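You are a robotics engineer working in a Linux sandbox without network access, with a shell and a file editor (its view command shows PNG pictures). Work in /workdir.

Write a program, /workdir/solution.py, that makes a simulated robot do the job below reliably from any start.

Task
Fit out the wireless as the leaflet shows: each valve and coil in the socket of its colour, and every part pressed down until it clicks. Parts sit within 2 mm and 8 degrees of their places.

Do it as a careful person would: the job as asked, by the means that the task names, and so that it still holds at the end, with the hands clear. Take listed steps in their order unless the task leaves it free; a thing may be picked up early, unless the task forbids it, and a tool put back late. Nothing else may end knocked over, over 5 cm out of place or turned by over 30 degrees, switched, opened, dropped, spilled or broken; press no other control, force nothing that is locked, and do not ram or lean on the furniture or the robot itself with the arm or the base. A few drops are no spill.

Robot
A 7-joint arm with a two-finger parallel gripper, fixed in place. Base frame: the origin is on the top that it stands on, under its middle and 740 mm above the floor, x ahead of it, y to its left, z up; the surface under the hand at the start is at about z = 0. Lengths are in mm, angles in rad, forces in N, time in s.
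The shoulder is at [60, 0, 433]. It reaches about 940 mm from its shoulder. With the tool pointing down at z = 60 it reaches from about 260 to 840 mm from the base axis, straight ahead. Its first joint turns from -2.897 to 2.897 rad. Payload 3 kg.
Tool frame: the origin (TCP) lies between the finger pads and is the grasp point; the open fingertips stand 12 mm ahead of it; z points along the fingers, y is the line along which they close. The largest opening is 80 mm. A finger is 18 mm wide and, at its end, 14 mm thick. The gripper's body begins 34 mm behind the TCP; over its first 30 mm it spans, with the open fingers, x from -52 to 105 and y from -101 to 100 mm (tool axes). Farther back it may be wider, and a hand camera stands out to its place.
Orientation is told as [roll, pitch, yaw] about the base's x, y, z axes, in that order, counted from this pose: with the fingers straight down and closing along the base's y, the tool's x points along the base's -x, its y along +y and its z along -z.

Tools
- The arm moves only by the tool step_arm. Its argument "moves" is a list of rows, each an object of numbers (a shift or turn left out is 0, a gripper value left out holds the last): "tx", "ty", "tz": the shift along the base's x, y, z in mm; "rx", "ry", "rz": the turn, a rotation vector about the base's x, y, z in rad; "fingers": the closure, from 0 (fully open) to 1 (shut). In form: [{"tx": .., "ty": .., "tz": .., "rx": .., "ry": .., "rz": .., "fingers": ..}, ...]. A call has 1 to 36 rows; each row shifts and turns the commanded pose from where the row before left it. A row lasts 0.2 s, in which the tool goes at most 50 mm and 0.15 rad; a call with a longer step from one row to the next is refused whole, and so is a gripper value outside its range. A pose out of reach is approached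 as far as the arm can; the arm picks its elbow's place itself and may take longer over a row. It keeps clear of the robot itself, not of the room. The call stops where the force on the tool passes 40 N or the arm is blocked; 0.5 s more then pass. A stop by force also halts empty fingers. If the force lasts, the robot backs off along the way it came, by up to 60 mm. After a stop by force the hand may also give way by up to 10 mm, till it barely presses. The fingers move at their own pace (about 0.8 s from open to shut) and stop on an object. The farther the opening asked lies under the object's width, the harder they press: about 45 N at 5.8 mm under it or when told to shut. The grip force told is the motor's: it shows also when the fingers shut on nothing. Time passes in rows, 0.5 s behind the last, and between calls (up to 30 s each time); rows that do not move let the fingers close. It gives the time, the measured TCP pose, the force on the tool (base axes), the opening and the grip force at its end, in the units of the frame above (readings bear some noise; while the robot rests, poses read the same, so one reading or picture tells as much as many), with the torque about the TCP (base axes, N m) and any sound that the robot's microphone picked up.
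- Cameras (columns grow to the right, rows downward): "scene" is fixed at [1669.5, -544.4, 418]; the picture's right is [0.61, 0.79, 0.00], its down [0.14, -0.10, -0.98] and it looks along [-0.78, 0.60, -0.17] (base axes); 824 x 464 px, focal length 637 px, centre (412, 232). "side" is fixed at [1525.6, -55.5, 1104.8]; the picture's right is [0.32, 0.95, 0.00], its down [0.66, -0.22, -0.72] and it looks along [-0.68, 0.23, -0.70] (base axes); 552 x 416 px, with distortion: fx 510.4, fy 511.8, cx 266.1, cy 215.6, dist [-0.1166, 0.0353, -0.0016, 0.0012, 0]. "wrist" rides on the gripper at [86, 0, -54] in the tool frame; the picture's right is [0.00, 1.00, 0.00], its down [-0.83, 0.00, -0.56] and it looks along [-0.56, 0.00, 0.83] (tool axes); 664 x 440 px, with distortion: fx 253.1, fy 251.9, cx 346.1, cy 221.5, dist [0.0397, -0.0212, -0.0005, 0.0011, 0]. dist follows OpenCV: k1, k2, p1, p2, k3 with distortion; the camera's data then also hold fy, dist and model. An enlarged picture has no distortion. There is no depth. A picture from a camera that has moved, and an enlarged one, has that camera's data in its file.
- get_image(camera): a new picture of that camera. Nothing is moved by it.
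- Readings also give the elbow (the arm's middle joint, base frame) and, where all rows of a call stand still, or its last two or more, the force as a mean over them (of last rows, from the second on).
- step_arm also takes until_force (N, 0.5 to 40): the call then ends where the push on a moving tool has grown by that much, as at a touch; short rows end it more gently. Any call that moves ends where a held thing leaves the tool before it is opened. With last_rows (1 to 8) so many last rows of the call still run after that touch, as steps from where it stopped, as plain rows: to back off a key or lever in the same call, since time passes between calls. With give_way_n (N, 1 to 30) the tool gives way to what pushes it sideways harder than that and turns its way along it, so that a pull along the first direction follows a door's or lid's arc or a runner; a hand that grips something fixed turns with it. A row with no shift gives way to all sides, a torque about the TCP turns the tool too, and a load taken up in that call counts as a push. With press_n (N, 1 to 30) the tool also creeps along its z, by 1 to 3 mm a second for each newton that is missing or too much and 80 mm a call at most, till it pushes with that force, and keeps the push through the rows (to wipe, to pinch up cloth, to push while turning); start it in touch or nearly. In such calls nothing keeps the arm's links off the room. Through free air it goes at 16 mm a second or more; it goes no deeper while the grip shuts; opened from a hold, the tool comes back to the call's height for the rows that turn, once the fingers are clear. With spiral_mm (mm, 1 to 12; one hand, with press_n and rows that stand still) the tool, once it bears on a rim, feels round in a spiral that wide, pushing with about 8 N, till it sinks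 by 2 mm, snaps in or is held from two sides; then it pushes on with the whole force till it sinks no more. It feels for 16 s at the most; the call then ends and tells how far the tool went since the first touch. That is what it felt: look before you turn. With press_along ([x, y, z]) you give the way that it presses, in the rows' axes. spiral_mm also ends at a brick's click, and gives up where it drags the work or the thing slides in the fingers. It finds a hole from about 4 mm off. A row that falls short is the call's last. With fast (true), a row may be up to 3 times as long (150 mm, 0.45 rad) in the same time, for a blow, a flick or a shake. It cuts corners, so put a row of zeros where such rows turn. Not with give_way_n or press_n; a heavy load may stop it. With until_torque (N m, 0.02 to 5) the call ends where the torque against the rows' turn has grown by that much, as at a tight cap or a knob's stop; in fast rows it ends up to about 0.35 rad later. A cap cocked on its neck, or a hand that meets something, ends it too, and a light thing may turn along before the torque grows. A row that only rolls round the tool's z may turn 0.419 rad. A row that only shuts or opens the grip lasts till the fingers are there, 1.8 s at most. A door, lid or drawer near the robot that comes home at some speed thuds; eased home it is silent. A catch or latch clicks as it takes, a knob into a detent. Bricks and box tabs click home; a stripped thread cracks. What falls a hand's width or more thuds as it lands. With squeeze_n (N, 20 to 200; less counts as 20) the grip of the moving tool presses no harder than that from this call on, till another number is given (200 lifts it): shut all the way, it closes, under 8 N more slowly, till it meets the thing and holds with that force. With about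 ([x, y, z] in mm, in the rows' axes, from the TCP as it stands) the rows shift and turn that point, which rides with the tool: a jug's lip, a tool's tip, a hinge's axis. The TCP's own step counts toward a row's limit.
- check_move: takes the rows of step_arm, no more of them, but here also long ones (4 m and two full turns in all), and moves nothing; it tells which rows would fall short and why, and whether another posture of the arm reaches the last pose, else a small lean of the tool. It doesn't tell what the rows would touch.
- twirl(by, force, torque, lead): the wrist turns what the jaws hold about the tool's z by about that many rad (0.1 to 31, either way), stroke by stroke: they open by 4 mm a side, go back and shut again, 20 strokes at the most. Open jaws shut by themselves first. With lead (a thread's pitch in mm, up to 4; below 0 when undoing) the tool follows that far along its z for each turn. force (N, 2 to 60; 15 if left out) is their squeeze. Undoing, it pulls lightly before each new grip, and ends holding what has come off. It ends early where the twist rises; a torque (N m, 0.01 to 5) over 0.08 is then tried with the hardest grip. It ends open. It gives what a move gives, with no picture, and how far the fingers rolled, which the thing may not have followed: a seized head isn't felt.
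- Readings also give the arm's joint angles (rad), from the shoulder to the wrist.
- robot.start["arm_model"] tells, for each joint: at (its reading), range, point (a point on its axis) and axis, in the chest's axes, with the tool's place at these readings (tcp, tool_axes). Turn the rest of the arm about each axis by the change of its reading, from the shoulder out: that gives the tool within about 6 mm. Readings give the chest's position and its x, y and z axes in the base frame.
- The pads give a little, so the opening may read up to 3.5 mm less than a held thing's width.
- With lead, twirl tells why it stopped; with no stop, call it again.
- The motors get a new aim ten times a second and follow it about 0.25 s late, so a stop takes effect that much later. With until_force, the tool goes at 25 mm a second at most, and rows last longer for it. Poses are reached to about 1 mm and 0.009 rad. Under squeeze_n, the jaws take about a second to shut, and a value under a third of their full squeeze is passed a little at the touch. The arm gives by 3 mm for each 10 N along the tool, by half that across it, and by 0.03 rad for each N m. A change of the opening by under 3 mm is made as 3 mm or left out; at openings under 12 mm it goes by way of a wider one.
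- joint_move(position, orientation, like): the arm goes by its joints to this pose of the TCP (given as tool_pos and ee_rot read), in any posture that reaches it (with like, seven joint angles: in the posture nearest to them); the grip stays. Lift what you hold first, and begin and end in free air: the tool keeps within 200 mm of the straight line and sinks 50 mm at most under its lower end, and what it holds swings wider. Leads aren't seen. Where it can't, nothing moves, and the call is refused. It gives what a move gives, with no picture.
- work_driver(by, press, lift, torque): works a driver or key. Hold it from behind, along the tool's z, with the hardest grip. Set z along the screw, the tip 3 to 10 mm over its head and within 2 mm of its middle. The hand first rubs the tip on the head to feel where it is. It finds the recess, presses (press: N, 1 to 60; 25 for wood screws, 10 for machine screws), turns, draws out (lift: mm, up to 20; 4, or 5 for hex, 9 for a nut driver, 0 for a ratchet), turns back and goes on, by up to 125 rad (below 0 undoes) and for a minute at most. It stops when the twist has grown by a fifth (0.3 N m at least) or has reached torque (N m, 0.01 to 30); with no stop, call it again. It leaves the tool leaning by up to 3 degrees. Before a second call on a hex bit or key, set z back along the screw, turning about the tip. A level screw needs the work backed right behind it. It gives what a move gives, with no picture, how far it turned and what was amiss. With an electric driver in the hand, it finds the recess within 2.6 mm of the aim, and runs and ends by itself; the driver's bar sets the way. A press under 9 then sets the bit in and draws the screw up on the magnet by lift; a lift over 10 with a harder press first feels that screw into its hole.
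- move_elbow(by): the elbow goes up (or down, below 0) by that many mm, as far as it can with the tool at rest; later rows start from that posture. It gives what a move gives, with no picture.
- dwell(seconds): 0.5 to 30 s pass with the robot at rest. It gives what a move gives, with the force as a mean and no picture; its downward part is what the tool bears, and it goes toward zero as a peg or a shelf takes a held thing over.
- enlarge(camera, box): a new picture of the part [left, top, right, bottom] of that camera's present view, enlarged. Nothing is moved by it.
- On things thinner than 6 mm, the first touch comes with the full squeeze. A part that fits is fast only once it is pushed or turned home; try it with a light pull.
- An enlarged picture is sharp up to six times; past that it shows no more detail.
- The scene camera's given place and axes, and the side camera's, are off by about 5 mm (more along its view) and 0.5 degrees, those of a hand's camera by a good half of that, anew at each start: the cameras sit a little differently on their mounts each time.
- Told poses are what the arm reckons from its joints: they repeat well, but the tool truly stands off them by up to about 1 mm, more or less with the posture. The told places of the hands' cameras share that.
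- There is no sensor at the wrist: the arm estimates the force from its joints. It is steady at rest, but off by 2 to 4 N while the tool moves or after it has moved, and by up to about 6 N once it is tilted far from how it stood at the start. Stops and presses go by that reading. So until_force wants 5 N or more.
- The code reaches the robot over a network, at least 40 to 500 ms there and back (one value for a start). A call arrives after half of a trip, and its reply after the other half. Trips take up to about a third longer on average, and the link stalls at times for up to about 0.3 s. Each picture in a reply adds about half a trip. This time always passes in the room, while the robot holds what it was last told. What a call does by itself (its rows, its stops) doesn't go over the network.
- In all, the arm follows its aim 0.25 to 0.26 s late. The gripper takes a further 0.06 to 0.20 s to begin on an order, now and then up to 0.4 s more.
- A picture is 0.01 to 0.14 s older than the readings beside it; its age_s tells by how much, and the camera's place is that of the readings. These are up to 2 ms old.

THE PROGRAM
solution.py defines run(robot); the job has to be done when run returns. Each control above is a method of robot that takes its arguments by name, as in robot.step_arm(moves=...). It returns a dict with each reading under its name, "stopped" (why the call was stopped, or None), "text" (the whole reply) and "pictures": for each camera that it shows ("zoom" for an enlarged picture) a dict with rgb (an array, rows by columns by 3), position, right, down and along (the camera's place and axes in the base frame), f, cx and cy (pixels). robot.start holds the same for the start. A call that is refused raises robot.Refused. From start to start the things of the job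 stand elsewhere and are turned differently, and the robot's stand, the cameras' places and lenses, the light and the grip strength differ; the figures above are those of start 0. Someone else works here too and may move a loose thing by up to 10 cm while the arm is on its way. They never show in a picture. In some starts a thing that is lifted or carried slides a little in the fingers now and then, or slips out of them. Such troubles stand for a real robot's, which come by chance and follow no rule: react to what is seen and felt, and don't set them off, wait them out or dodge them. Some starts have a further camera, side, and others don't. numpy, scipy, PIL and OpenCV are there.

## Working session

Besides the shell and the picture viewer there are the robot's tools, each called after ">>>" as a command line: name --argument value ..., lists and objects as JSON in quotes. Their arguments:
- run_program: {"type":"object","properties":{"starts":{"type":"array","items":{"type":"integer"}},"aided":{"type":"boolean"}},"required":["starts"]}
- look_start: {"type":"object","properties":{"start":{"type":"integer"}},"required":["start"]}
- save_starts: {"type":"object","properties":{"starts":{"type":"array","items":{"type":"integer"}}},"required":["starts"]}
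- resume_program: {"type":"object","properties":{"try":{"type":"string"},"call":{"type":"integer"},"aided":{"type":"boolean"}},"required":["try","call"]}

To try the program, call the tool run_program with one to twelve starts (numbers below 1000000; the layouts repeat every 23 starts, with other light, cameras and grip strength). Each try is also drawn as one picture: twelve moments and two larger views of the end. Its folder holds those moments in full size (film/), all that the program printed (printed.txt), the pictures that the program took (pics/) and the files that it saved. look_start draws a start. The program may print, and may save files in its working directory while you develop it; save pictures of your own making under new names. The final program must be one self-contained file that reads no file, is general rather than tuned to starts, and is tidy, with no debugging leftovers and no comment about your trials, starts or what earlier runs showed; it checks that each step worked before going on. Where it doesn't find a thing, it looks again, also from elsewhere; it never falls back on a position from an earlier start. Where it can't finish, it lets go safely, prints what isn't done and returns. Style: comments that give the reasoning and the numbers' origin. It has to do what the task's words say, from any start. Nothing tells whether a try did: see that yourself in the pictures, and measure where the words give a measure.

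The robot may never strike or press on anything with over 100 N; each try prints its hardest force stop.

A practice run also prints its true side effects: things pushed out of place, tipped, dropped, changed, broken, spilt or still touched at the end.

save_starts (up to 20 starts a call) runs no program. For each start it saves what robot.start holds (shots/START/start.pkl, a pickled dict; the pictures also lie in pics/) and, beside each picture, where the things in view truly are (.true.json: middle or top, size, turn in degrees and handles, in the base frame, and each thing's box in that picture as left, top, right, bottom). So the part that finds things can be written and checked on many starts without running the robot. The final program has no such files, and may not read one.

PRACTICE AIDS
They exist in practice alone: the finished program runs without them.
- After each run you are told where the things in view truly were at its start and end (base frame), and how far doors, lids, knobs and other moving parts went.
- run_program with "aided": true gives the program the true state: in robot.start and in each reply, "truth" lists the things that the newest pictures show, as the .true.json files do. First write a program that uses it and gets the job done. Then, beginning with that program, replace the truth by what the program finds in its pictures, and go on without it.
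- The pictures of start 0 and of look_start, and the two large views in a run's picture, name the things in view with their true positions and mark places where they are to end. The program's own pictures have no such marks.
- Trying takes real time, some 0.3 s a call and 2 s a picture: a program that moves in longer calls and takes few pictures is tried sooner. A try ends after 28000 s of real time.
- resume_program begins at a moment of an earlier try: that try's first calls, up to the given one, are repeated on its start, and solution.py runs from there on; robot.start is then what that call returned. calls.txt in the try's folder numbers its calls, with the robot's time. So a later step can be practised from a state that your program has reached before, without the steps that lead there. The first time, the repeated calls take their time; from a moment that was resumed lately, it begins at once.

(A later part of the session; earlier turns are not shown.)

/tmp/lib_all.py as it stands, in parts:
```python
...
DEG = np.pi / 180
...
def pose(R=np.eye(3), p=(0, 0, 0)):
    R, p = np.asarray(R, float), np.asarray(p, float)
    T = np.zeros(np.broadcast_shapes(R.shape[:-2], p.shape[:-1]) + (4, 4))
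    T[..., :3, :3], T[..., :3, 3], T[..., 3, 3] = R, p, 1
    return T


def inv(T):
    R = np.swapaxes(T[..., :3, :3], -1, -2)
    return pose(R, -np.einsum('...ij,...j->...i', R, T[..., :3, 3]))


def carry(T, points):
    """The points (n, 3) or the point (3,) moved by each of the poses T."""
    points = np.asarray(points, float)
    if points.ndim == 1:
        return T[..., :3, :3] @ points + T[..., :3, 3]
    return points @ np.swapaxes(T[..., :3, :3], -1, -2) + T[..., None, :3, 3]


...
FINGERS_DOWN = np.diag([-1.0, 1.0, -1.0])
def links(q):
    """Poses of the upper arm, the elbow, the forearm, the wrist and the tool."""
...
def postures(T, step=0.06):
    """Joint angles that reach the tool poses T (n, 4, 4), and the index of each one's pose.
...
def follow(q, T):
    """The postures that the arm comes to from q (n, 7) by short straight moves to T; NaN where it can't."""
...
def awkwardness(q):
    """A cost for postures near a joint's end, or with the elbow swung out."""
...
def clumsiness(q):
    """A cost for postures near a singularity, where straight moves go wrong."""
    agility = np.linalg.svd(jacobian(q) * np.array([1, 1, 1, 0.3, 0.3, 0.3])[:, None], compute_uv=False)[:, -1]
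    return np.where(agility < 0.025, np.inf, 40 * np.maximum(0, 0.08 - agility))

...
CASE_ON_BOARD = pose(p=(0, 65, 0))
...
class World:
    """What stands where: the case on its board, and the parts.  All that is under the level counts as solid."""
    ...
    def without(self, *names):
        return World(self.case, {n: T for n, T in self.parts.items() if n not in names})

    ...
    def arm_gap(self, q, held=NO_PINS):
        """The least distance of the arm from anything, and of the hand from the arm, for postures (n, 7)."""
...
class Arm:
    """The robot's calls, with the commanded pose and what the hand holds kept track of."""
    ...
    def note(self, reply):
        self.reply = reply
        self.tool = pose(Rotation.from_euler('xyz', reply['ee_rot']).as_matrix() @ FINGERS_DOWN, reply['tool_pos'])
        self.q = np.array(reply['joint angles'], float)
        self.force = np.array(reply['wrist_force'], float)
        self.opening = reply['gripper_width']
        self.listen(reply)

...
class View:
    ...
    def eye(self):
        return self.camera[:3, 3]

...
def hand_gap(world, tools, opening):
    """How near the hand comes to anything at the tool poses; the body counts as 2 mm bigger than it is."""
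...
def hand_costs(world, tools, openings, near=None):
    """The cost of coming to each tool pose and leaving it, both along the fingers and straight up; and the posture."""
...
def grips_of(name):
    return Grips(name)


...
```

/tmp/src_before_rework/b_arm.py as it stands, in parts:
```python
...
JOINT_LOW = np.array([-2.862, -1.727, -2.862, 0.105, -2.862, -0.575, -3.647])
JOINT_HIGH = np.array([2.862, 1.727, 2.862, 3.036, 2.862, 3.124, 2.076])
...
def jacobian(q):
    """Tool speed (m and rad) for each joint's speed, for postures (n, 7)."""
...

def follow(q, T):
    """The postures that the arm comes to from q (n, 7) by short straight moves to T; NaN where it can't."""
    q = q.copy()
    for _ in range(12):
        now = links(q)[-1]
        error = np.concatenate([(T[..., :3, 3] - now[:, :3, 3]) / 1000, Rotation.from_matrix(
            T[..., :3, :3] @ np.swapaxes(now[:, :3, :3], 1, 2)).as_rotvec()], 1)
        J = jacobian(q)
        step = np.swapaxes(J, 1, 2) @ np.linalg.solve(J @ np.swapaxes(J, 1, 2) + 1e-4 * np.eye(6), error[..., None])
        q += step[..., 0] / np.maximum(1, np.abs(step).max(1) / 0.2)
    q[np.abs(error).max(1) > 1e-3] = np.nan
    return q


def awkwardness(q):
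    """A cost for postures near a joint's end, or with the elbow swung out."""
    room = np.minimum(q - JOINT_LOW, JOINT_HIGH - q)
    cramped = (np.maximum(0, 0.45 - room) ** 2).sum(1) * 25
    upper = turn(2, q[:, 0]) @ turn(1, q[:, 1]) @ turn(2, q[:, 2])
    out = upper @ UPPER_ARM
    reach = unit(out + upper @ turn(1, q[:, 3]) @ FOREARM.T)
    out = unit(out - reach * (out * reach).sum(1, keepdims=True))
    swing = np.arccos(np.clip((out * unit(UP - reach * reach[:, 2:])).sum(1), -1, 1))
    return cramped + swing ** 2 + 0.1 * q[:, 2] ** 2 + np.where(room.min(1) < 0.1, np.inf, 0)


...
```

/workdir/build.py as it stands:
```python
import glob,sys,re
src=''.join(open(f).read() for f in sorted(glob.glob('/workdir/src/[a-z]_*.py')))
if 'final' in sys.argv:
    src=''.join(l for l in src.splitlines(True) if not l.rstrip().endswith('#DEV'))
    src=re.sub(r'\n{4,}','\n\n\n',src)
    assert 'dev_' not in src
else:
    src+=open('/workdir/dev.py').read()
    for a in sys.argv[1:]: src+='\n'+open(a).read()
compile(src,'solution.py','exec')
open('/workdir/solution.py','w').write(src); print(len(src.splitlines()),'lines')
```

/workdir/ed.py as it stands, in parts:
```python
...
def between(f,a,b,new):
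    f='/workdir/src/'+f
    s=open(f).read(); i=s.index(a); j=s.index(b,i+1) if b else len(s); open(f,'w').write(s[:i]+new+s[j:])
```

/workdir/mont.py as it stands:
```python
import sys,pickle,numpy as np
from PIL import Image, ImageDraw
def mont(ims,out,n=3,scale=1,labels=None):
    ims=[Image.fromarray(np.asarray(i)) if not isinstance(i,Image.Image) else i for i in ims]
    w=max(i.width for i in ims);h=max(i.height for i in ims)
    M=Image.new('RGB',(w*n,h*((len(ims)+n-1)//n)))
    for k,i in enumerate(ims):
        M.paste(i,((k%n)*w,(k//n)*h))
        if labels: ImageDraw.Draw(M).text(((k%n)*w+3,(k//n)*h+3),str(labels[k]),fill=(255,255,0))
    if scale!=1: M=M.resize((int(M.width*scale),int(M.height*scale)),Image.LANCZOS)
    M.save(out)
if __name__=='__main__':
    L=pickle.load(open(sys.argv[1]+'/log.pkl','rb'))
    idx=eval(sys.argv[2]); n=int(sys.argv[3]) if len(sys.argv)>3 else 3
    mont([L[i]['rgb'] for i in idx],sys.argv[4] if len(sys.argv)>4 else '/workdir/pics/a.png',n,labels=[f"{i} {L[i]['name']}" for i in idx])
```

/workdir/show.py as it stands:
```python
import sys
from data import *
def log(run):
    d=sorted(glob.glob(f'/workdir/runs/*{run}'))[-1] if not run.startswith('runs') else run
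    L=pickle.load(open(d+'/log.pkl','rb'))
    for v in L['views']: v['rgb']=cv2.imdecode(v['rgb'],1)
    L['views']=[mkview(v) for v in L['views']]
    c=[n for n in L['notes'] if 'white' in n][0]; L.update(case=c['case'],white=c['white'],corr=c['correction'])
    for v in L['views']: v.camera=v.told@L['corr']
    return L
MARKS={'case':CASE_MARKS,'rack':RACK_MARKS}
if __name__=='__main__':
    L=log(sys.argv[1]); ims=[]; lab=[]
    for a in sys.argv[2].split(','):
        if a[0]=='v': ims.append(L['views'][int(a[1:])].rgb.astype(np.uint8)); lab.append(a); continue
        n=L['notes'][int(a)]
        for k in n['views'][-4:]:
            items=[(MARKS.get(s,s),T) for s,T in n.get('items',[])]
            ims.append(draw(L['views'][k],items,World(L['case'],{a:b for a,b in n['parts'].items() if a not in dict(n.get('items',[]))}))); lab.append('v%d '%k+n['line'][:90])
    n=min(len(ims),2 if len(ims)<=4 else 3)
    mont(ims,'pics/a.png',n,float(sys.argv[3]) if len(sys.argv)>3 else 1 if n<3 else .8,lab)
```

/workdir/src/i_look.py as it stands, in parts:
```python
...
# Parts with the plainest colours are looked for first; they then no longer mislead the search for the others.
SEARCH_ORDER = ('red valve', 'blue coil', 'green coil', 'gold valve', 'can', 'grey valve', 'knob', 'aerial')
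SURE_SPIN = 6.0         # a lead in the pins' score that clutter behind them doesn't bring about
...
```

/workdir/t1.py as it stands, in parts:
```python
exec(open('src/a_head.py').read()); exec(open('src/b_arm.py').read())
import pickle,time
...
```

```bash
cd /workdir; for r in runs/01[0-5]_*; do echo $r $(grep -c "gripped" $r/notes.txt) $(grep -c "left the fingers" $r/notes.txt); done; for r in runs/01[0-5]_*; do grep -B6 "left the fingers" $r/notes.txt | grep -v "spin\|seat costs" | cut -c1-120 | sed "s|^|$(basename $r) |"; done
```

```text
runs/010_start10 4 0
runs/011_start10
runs/012_start0 5 1
runs/012_start10 5 0
runs/012_start2 14 0
runs/013_start0
runs/014_start1 16 1
runs/014_start10 9 0
runs/014_start2 15 0
runs/015_start0 15 3
runs/015_start11 12 2
runs/015_start3 11 0
runs/015_start4 11 0
runs/015_start5 2 0
runs/015_start6 13 0
runs/015_start7 11 0
runs/015_start8 3 1
runs/015_start9 10 0
012_start0 117 t373   beside aerial 1.03 39.67 0.56 0.44 ['v38', 'v39']
012_start0 118 t373 grip red valve 18.47 h36 a90 t110 38.00 
012_start0 119 t386 before red valve 44.00 0.60 1.99 16.25 [-0.13  0.27  0.31] 0.50 ['v40']
012_start0 120 t390 at grip [0.33 0.4  0.09] [-0.  0. -0.] [ 0.  -0.8  1.2] 
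012_start0 121 t391 gripped 36.60 38.00 [-0.1 -0.8  1.1] 
012_start0 122 t394 !! SETBACK <run_path>.Dropped: the red valve left the fingers 
014_start1 149 t675 before gold valve 44.00 0.64 2.24 19.66 [ 0.18 -0.21 -0.47] 0.74 ['v70']
014_start1 150 t679   at grip [-0.25  0.49 -0.01] [-0.01  0.   -0.  ] [-0.1 -1.2  1.7] 
014_start1 151 t680   gripped 36.50 38.00 [-0.2  0.1  1.1] 29.70 
014_start1 152 t685 held gold valve 0.62 False 0.85 h48 a-90 t-70 ['v71', 'v72']
014_start1 154 t685 park gold valve [ -80. -105.   24.] [0. 0. 1.] 
014_start1 155 t696 !! SETBACK <run_path>.Dropped: the gold valve left the fingers 
015_start0 38 t144 grip can 1.45 h67 a50 t80 51.00 
015_start0 39 t157 before can 71.00 0.59 2.53 36.61 [-0.4   1.07 -0.19] 1.33 ['v20']
015_start0 40 t161   at grip [0.35 0.05 0.29] [-0.  0.  0.] [-1.5 -1.1  0.7] 
015_start0 41 t162   gripped 50.00 51.00 [-1.3 -1.1  0.4] 40.00 
015_start0 42 t165 held can 0.65 False 1.24 h67 a50 t80 ['v21', 'v22']
015_start0 44 t168 !! SETBACK <run_path>.Dropped: the can left the fingers 
015_start0 --
015_start0 152 t493 grip aerial 1.34 h114 a-0 t90 7.60 
015_start0 153 t507 before aerial 27.60 0.55 0.91 20.77 [-0.28  0.03  0.29] 0.90 ['v70']
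015_start0 154 t511   at grip [0.73 0.22 0.25] [ 0.  0. -0.] [ 0.5 -0.1  0.2] 
015_start0 155 t513   gripped 8.10 7.60 [ 0.1 -0.4  0. ] 36.00 
015_start0 156 t516 held aerial 0.54 False 0.96 h114 a0 t89 ['v71', 'v72']
015_start0 158 t518 !! SETBACK <run_path>.Dropped: the aerial left the fingers 
015_start0 --
015_start0 184 t646 held aerial 0.37 False 55.16 h22 a-84 t-174 ['v93', 'v94']
015_start0 186 t648 park aerial [ 361.67 -310.08   17.79] [-0.99  0.   -0.1 ] 
015_start0 187 t656 held aerial 0.46 False 17.63 h39 a-83 t-180 ['v95', 'v96']
015_start0 189 t662 !! SETBACK <run_path>.Dropped: the aerial left the fingers 
015_start11 187 t673 before green coil 58.00 0.55 2.16 19.51 [ 0.59 -0.07  0.42] 0.75 ['v72']
015_start11 188 t678   at grip [ 0.14 -0.29 -0.2 ] [0. 0. 0.] [-0.8 -0.9  0.3] 
015_start11 189 t679   gripped 36.80 38.00 [-0.5 -1.7 -0.7] 37.60 
015_start11 191 t682 held green coil 0.58 True 0.84 h59 a40 t89 ['v73', 'v74']
015_start11 193 t693 !! SETBACK <run_path>.Dropped: the green coil left the fingers 
015_start11 --
015_start11 267 t954 grip knob 0.85 h22 a10 t140 27.26 
015_start11 268 t962 before knob 47.26 0.62 1.97 18.64 [-0.93  0.98  0.25] 1.37 ['v111']
015_start11 269 t966   at grip [-0.24  0.63 -0.14] [-0. -0. -0.] [1.6 1.  2.3] 
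015_start11 270 t968   gripped 25.60 27.26 [1.6 0.9 2.2] 37.50 
015_start11 271 t971 held knob 0.45 False 0.19 h22 a10 t140 ['v112', 'v113']
015_start11 273 t975 !! SETBACK <run_path>.Dropped: the knob left the fingers 
015_start8 49 t235   at grip [-0.6   0.25  0.14] [-0.  0.  0.] [-0.1  0.4 -0.9] 
015_start8 50 t236   gripped 30.40 32.00 [-0.1  0.4 -0.7] 44.00 
015_start8 52 t240 held grey valve 0.60 True 0.96 h42 a80 t130 ['v24', 'v25']
015_start8 54 t240 park grey valve [-352.54 -302.66   15.68] [0.87 0.5  0.  ] 
015_start8 55 t244 !! SETBACK <run_path>.Dropped: the grey valve left the fingers grep: runs/011_start10/notes.txt: No such file or directory
grep: runs/011_start10/notes.txt: No such file or directory
grep: runs/013_start0/notes.txt: No such file or directory
grep: runs/013_start0/notes.txt: No such file or directory
grep: runs/011_start10/notes.txt: No such file or directory
grep: runs/013_start0/notes.txt: No such file or directory
```

```bash
cd /workdir; cat > t22.py <<'E'
from show import *
import sys
KEY={'grey valve':'grey','gold valve':'gold','red valve':'red','can':'can','aerial':'aerial','knob':'knob','green coil':'green','blue coil':'blue'}
for run in sys.argv[1:]:
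    L=log(run)
    B=inv(L['case']@inv(CASE_ON_BOARD))
    lastv=0
    for i,n in enumerate(L['notes']):
        if n['views']: lastv=max(n['views'])
        if 'left the fingers' in n['line']:
            name=n['line'].split('the ')[1].replace(' left ','').strip()
            print(run,n['line'][:80]); 
            if n.get('q') is not None: print('   tool at drop (board)',carry(B,links(n['q'])[-1][:3,3]))
            last=None
            for k in range(lastv,min(lastv+9,len(L['views']))):
                for o in L['views'][k].truth or []:
                    if KEY[name] in o['name'] and 'socket' not in o['name']:
                        s='%s tilt %s'%(carry(B,np.array(o['centre'])).round(),o.get('tilt'))
                        if s!=last: print('     v',k,o['name'],s)
                        last=s
E
python t22.py 012_start0 014_start1 015_start0 015_start11 015_start8
```

```text
012_start0 122 t394 !! SETBACK <run_path>.Dropped: the red valve left the fingers 
   tool at drop (board) [212.72677735 -98.5676462  109.94932518]
     v 40 red radio valve [ 212. -101.   29.] tilt 90
     v 41 red radio valve [1971.  429. -721.] tilt 90
     v 42 red radio valve [1978.  437. -721.] tilt 90
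014_start1 155 t696 !! SETBACK <run_path>.Dropped: the gold valve left the fingers 
   tool at drop (board) [-30.36162383 -92.67505562 123.18265761]
     v 72 gold radio valve [151. -35. 158.] tilt 90
     v 73 gold radio valve [ -6. -63.  29.] tilt 90
     v 79 gold radio valve [137. -54.  29.] tilt 90
015_start0 44 t168 !! SETBACK <run_path>.Dropped: the can left the fingers 
   tool at drop (board) [-205.92885273    6.81800664  143.2658823 ]
     v 22 screening can [-216.  -28.   76.] tilt 90
     v 23 screening can [-200.   -5.   38.] tilt 87
     v 30 screening can [-200.   -6.   86.] tilt 87
015_start0 158 t518 !! SETBACK <run_path>.Dropped: the aerial left the fingers 
   tool at drop (board) [190.79671016  40.61527036 205.93648608]
     v 72 frame aerial [245. -21. 127.] tilt 0
     v 73 frame aerial [237.  72.  22.] tilt 96
     v 80 frame aerial [237.  73.  63.] tilt 96
015_start0 189 t662 !! SETBACK <run_path>.Dropped: the aerial left the fingers 
   tool at drop (board) [ 280.27508042 -208.94663001   78.7901718 ]
     v 96 frame aerial [ 316. -311.   36.] tilt 94
     v 97 frame aerial [ 250. -190.   15.] tilt 91
     v 104 frame aerial [ 251. -191.   48.] tilt 91
015_start11 193 t693 !! SETBACK <run_path>.Dropped: the green coil left the fingers 
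   tool at drop (board) [-173.16883434  -90.88136772  189.90805848]
     v 74 green tuning coil [-347. -311.   53.] tilt 90
     v 75 green tuning coil [-204. -298.   20.] tilt 90
     v 82 green tuning coil [-204. -298.   53.] tilt 91
015_start11 273 t975 !! SETBACK <run_path>.Dropped: the knob left the fingers 
   tool at drop (board) [ 65.69615539  -2.62830655 153.96397184]
     v 113 tuning knob [-151. -309.   48.] tilt 0
     v 114 tuning knob [107. -54.  28.] tilt 120
015_start8 55 t244 !! SETBACK <run_path>.Dropped: the grey valve left the fingers 
   tool at drop (board) [-292.79205499 -209.14417602   77.74939085]
     v 25 grey radio valve [-289. -100.   92.] tilt 90
     v 26 grey radio valve [-1031. -1247.  -723.] tilt 90
     v 27 grey radio valve [-1382. -1326.  -723.] tilt 90
     v 28 grey radio valve [-1445. -1340.  -723.] tilt 90
```

```bash
cd /workdir; for r in runs/01[45]_*; do echo $(basename $r) carries $(grep -c "gripped" $r/notes.txt) beds $(grep " park " $r/notes.txt | grep -v "\[0. 0. 1.\]" | wc -l) stands $(grep " park " $r/notes.txt | grep "\[0. 0. 1.\]" | wc -l) push $(grep -c " pushed" $r/notes.txt); done
cat > x1.py <<'E'

def run(robot):
    arm = Arm(robot)
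    q0 = arm.q.copy()
    def jm(q):
        T = links(q)[-1]; t = arm.reply['time_s']; p = arm.tool[:3, 3]
        arm.note(robot.joint_move(position=T[:3, 3].tolist(), like=q.tolist(), orientation=Rotation.from_matrix(T[:3, :3] @ FINGERS_DOWN).as_euler('xyz').tolist()))
        print('%.0f mm %.2f s' % (np.linalg.norm(arm.tool[:3, 3] - p), arm.reply['time_s'] - t), np.abs(arm.q - q).max().round(3))
    for j in (0, 6):
      for d in (0.02, 0.05, 0.1, 0.2, 0.4, 0.8):
        print(j, d, end=' ')
        jm(q0 + d * np.eye(7)[j]); jm(q0)
    t = arm.reply['time_s']; arm.note(robot.step_arm(moves=[{'tx': 1}])); print('row', arm.reply['time_s'] - t)
    # how step_arm picks the elbow: a long turn and shift
    for k, (shift, twist) in enumerate([((0, 200, -100), (0, 1.0, 0)), ((-100, -300, 0), (1.0, 0, 0)), ((0, 0, 0), (0, 0, 1.5)), ((100, 100, 0), (-1, -1, 0))]):
        q = arm.q.copy(); T0 = arm.tool
        n = 30
        path = [pose(Rotation.from_rotvec(np.array(twist) * s).as_matrix() @ T0[:3, :3], T0[:3, 3] + np.array(shift) * s) for s in np.arange(1, n + 1) / n]
        for T in path: q = follow(q[None], T)[0] if np.isfinite(q).all() else q
        row = dict(zip(('tx', 'ty', 'tz', 'rx', 'ry', 'rz'), (np.r_[shift, twist] / n).tolist()))
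        t = arm.reply['time_s']
        arm.note(robot.step_arm(moves=[row] * n))
        print(k, 'dt %.1f' % (arm.reply['time_s'] - t), arm.q, q, np.linalg.norm(arm.tool[:3, 3] - path[-1][:3, 3]).round(1))
E
python build.py x1.py
```

```text
014_start1 carries 16 beds 2 stands 4 push 6
014_start10 carries 9 beds 0 stands 1 push 0
014_start2 carries 15 beds 1 stands 2 push 0
015_start0 carries 15 beds 5 stands 1 push 0
015_start11 carries 12 beds 1 stands 2 push 1
015_start3 carries 11 beds 3 stands 0 push 1
015_start4 carries 11 beds 2 stands 0 push 2
015_start5 carries 2 beds 0 stands 0 push 0
015_start6 carries 13 beds 3 stands 3 push 0
015_start7 carries 11 beds 2 stands 1 push 0
015_start8 carries 3 beds 1 stands 3 push 2
015_start9 carries 10 beds 1 stands 1 push 0
2338 lines
```

>>> run_program --starts '[0]' --aided true

```text
start 0: the program ran to its end; ended at 62 s after 29 calls; force stops 0; side effects: none; picture: runs/016_start0/film.png
truly, at the start (base frame, mm): grey radio valve middle [391.0, 155.0, 26.0], turned 103.0 degrees; gold radio valve middle [776.0, 208.0, 29.0], turned 114.0 degrees; red radio valve middle [692.0, 210.0, 29.0], turned -178.0 degrees; green tuning coil middle [587.0, 58.0, 19.0], turned 79.0 degrees; blue tuning coil middle [313.0, 158.0, 29.0], turned 79.0 degrees; frame aerial middle [725.0, 290.0, 86.0], turned 0.0 degrees; screening can middle [263.0, 282.0, 36.0], turned 33.0 degrees; tuning knob middle [264.0, 362.0, 24.0], turned -116.0 degrees; beige work board middle [480.0, 310.0, 12.0], turned 0.0 degrees
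truly, at the end (base frame, mm): grey radio valve middle [391.0, 155.0, 26.0], turned 103.0 degrees; gold radio valve middle [776.0, 208.0, 29.0], turned 114.0 degrees; red radio valve middle [692.0, 210.0, 29.0], turned -178.0 degrees; green tuning coil middle [587.0, 58.0, 19.0], turned 79.0 degrees; blue tuning coil middle [313.0, 158.0, 29.0], turned 79.0 degrees; frame aerial middle [725.0, 290.0, 86.0], turned 0.0 degrees; screening can middle [263.0, 282.0, 36.0], turned 33.0 degrees; tuning knob middle [264.0, 362.0, 24.0], turned -116.0 degrees; beige work board middle [480.0, 310.0, 12.0], turned 0.0 degrees; wireless case middle [480.0, 375.0, 46.0], turned 0.0 degrees
0 0.02 10 mm 0.90 s 0.01
10 mm 0.90 s 0.002
0 0.05 24 mm 1.00 s 0.026
24 mm 1.00 s 0.002
0 0.1 49 mm 1.00 s 0.054
50 mm 1.30 s 0.006
0 0.2 98 mm 1.60 s 0.108
98 mm 1.20 s 0.011
0 0.4 195 mm 1.50 s 0.216
195 mm 1.40 s 0.023
0 0.8 381 mm 2.10 s 0.119
381 mm 2.30 s 0.243
6 0.02 0 mm 1.30 s 0.241
0 mm 1.30 s 0.243
6 0.05 0 mm 1.40 s 0.241
0 mm 1.40 s 0.241
6 0.1 0 mm 1.30 s 0.237
0 mm 1.30 s 0.237
6 0.2 0 mm 1.40 s 0.23
0 mm 1.20 s 0.232
6 0.4 0 mm 1.40 s 0.216
0 mm 1.50 s 0.22
6 0.8 0 mm 2.00 s 0.192
0 mm 2.00 s 0.197
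row 0.7999999999999972
0 dt 6.8 [ 0.35  0.85 -0.06  1.38  0.3   1.9   0.23] [ 0.36  0.85 -0.08  1.37  0.31  1.9   0.23] 1.6
1 dt 6.9 [-0.2   0.69 -0.12  1.8   0.23  1.94 -1.01] [-0.21  0.68 -0.12  1.81  0.23  1.93 -1.01] 1.7
2 dt 6.7 [ 0.09  0.48  0.08  2.19 -0.8   1.63 -1.4 ] [ 0.1   0.48  0.07  2.19 -0.8   1.62 -1.4 ] 0.9
3 dt 6.8 [ 0.5   0.97 -0.12  1.57 -0.83  2.11 -0.23] [ 0.49  0.97 -0.11  1.57 -0.84  2.11 -0.23] 2.2
```

```bash
cd /workdir; python build.py >/dev/null; cat data.py | head -30; python show.py 015_start6 v121,v122,v123,v124 0.8; awk '$2>752 && $2<772' runs/015_start6/calls.txt
```

```text
import glob,pickle,json,numpy as np
src=''.join(open(f).read() for f in sorted(glob.glob('/workdir/src/[a-z]_*.py')))
open('/tmp/lib_all.py','w').write(src)
exec(compile(src,'/tmp/lib_all.py','exec'))
from mont import mont
NAMES={'grey radio valve':'grey valve','gold radio valve':'gold valve','red radio valve':'red valve','green tuning coil':'green coil','blue tuning coil':'blue coil','frame aerial':'aerial','screening can':'can','tuning knob':'knob','wireless case':'case','beige work board':'board','wireless leaflet':'leaflet'}
def mkview(d):
    v=View.__new__(View); v.__dict__.update(d); v.rgb=np.asarray(v.rgb,np.float32); return v
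def truth(s):
    T={}
    for f in glob.glob(f'/workdir/shots/{s%23}/pics/*.true.json'):
        for t in json.load(open(f))['things']: T[NAMES.get(t['name'],t['name'])]=t
    return T
def load(s):
    f=sorted(glob.glob(f'/workdir/runs/00[789]_start{s}/log.pkl'))[-1]
    L=pickle.load(open(f,'rb'))
    L['views']=[mkview(d) for d in L['views']]
    L['T']=truth(s)
    for t in L['truth']: L['T'][NAMES.get(t['name'],t['name'])]=t
    L['by']=lambda *tags:[v for v,t in zip(L['views'],L['tags']) if t in tags]
    return L
def oldview(p,corr=np.eye(4)):
    st=p['state']; tool=pose(Rotation.from_euler('xyz',st['ee_rot']).as_matrix()@FINGERS_DOWN,st['tool_pos'])
    return View(p,inv(tool)@camera_pose(p),corr,st['gripper_width'])
def draw(view,items,world=None,scale=1,box=None):
    im=cv2.resize(view.rgb.clip(0,255).astype(np.uint8),None,fx=scale,fy=scale,interpolation=cv2.INTER_CUBIC)
    far=pose(p=(5000,0,0))
    for shape,T in items:
        shape=SHAPES[shape] if isinstance(shape,str) else shape
        P,_,pin=visible_outline(shape,T,view,world or World(far),1.5)
621 753.5 s joint_move
622 755.1 s joint_move
623 755.2 s enlarge
624 758.4 s step_arm
625 760.0 s joint_move
626 761.7 s joint_move
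627 763.3 s joint_move
628 766.1 s step_arm
629 766.1 s enlarge
630 767.7 s step_arm
631 768.8 s step_arm
632 769.6 s step_arm
```

View /workdir/pics/a.png

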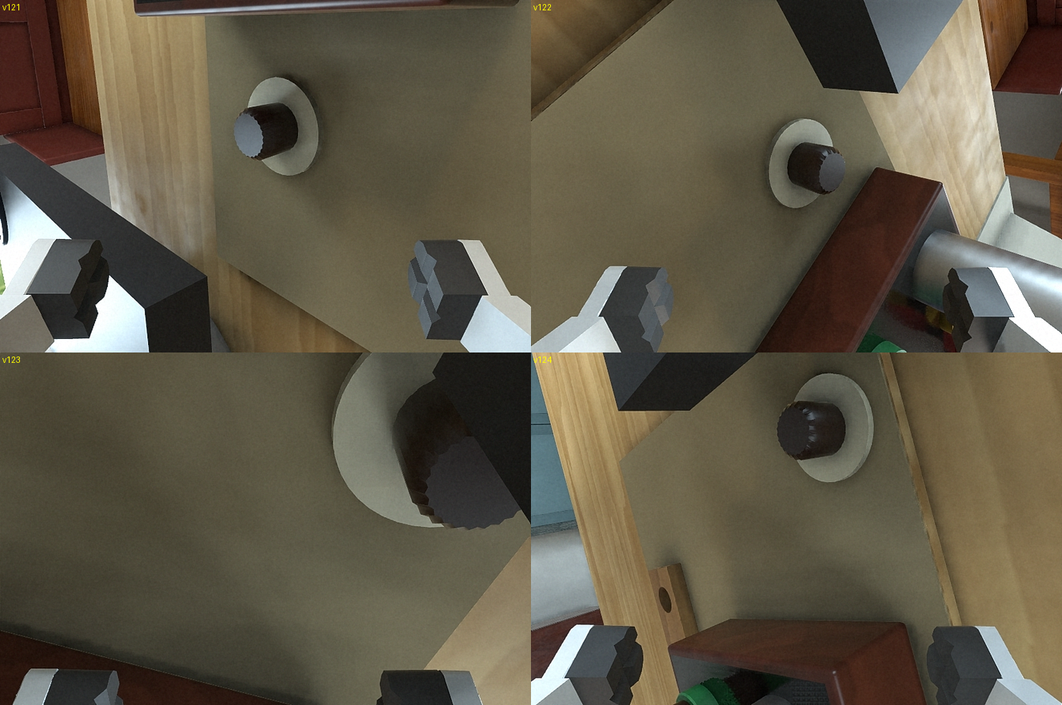

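```bash
cd /workdir; cat > t23.py <<'E'
from show import *
np.set_printoptions(suppress=True,precision=2,linewidth=200)
L=log('015_start6'); n=L['notes'][287]
W=World(L['case'],n['parts']); T=W.parts['knob']; print(T[:3,3],carry(inv(W.board),T[:3,3]),L['case'][:3,3],np.arctan2(L['case'][1,0],L['case'][0,0])/DEG)
g=grips_of('knob'); tools=(T@g.tools); ok=np.isfinite(g.cost)&(tools[...,2,2]<0.05); tools=tools[ok]; tilt=np.broadcast_to(g.tilt[:,None],ok.shape)[ok]
O=W.without('knob')
gap=hand_gap(O,tools,33.); print(len(tools),(gap>1.5).sum(),np.unique(tilt[gap>1.5]))
t=tools[gap>1.5]; tl=tilt[gap>1.5]
q,which=postures(t,0.12); print(len(q),len(np.unique(which)))
aw=awkwardness(q); cl=clumsiness(q); ag=O.arm_gap(q)
print((aw<8).sum(),np.isfinite(cl).sum(),(ag>12).sum(),((aw<8)&np.isfinite(cl)&(ag>12)).sum(),(np.isfinite(aw)&np.isfinite(cl)&(ag>12)).sum())
k=np.argsort(-ag*np.isfinite(aw))[:10]
for i in k: print(q[i],aw[i].round(1),cl[i].round(1),ag[i].round(1),tl[which[i]],t[which[i]][:3,2])
c,qq=hand_costs(O,t,np.full(len(t),33.)); print(np.isfinite(c).sum())
E
python t23.py
```

```text
[113.12 239.89   9.7 ] [-240.52  126.35   10.5 ] [175.25 480.21  -0.8 ] 89.8147901679044
6588 38 [-30. -20.]
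1066 38
807 1066 0 0 0
[ 1.79  0.61 -0.18  2.75  0.69  0.18 -0.67] 0.7 0.3 4.4 -20.0 [ 0.01 -0.34 -0.94]
[ 1.36  0.57 -0.06  2.78 -0.45  0.14  0.17] 0.9 0.0 4.4 -20.0 [ 0.01 -0.34 -0.94]
[ 1.43  0.57 -0.08  2.79 -0.29  0.13  0.05] 1.0 0.0 4.4 -20.0 [ 0.01 -0.34 -0.94]
[ 1.48  0.57 -0.09  2.79 -0.13  0.12 -0.07] 1.1 0.0 4.4 -20.0 [ 0.01 -0.34 -0.94]
[ 1.54  0.58 -0.1   2.8   0.04  0.12 -0.19] 1.1 0.0 4.4 -20.0 [ 0.01 -0.34 -0.94]
[ 1.59  0.58 -0.11  2.79  0.2   0.12 -0.31] 1.1 0.0 4.4 -20.0 [ 0.01 -0.34 -0.94]
[ 1.65  0.59 -0.12  2.78  0.37  0.13 -0.43] 1.0 0.0 4.4 -20.0 [ 0.01 -0.34 -0.94]
[ 1.71  0.59 -0.14  2.77  0.53  0.15 -0.55] 0.9 0.0 4.4 -20.0 [ 0.01 -0.34 -0.94]
[ 1.28  0.58 -0.03  2.76 -0.62  0.16  0.29] 0.8 0.2 4.4 -20.0 [ 0.01 -0.34 -0.94]
[ 0.84  0.62  0.27  2.69 -1.13  0.36  0.65] 0.3 0.4 4.4 -20.0 [ 0.01 -0.34 -0.94]
0
```

```bash
cd /workdir; cat ed.py; cat > /tmp/e.py <<'E'
from ed import *
between('src/b_arm.py','def follow(q, T):','def awkwardness(q):','''def follow(q, T, rounds=12):
    """The postures that the arm comes to from q (n, 7) by short straight moves to T; NaN where it can't."""
    lost = np.isnan(q).any(1)
    q = np.nan_to_num(q)
    for _ in range(rounds):
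        now = links(q)[-1]
        error = np.concatenate([(T[..., :3, 3] - now[:, :3, 3]) / 1000, Rotation.from_matrix(
            T[..., :3, :3] @ np.swapaxes(now[:, :3, :3], 1, 2)).as_rotvec()], 1)
        J = jacobian(q)
        step = np.swapaxes(J, 1, 2) @ np.linalg.solve(J @ np.swapaxes(J, 1, 2) + 1e-4 * np.eye(6), error[..., None])
        q += step[..., 0] / np.maximum(1, np.abs(step).max(1) / 0.2)
    q[lost | (np.abs(error).max(1) > 1e-3) | ((q < JOINT_LOW) | (q > JOINT_HIGH)).any(1)] = np.nan
    return q


''')
E
python /tmp/e.py; grep -n "def follow" -A3 src/b_arm.py; grep -n "def awk" src/b_arm.py
```

```text
def sub(f,a,b,n=1):
    f='/workdir/src/'+f if not f.startswith('/') else f
    s=open(f).read(); assert s.count(a)>=1,(f,a); open(f,'w').write(s.replace(a,b) if n==0 else s.replace(a,b,n))
def between(f,a,b,new):
    f='/workdir/src/'+f
    s=open(f).read(); i=s.index(a); j=s.index(b,i+1) if b else len(s); open(f,'w').write(s[:i]+new+s[j:])
67:def follow(q, T):
68-    """The postures that the arm comes to from q (n, 7) by short straight moves to T; NaN where it can't."""
69-    q = q.copy()
70-    for _ in range(12):
81:def awkwardness(q):Traceback (most recent call last):
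  File "/tmp/e.py", line 2, in <module>
    between('src/b_arm.py','def follow(q, T):','def awkwardness(q):','''def follow(q, T, rounds=12):
    ~~~~~~~^^^^^^^^^^^^^^^^^^^^^^^^^^^^^^^^^^^^^^^^^^^^^^^^^^^^^^^^^^^^^^^^^^^^^^^^^^^^^^^^^^^^^^^^^
        """The postures that the arm comes to from q (n, 7) by short straight moves to T; NaN where it can't."""
        ^^^^^^^^^^^^^^^^^^^^^^^^^^^^^^^^^^^^^^^^^^^^^^^^^^^^^^^^^^^^^^^^^^^^^^^^^^^^^^^^^^^^^^^^^^^^^^^^^^^^^^^^
    ...<12 lines>...
    
    
    ''')
    ^^^^
  File "/workdir/ed.py", line 6, in between
    s=open(f).read(); i=s.index(a); j=s.index(b,i+1) if b else len(s); open(f,'w').write(s[:i]+new+s[j:])
      ~~~~^^^
FileNotFoundError: [Errno 2] No such file or directory: '/workdir/src/src/b_arm.py'
```

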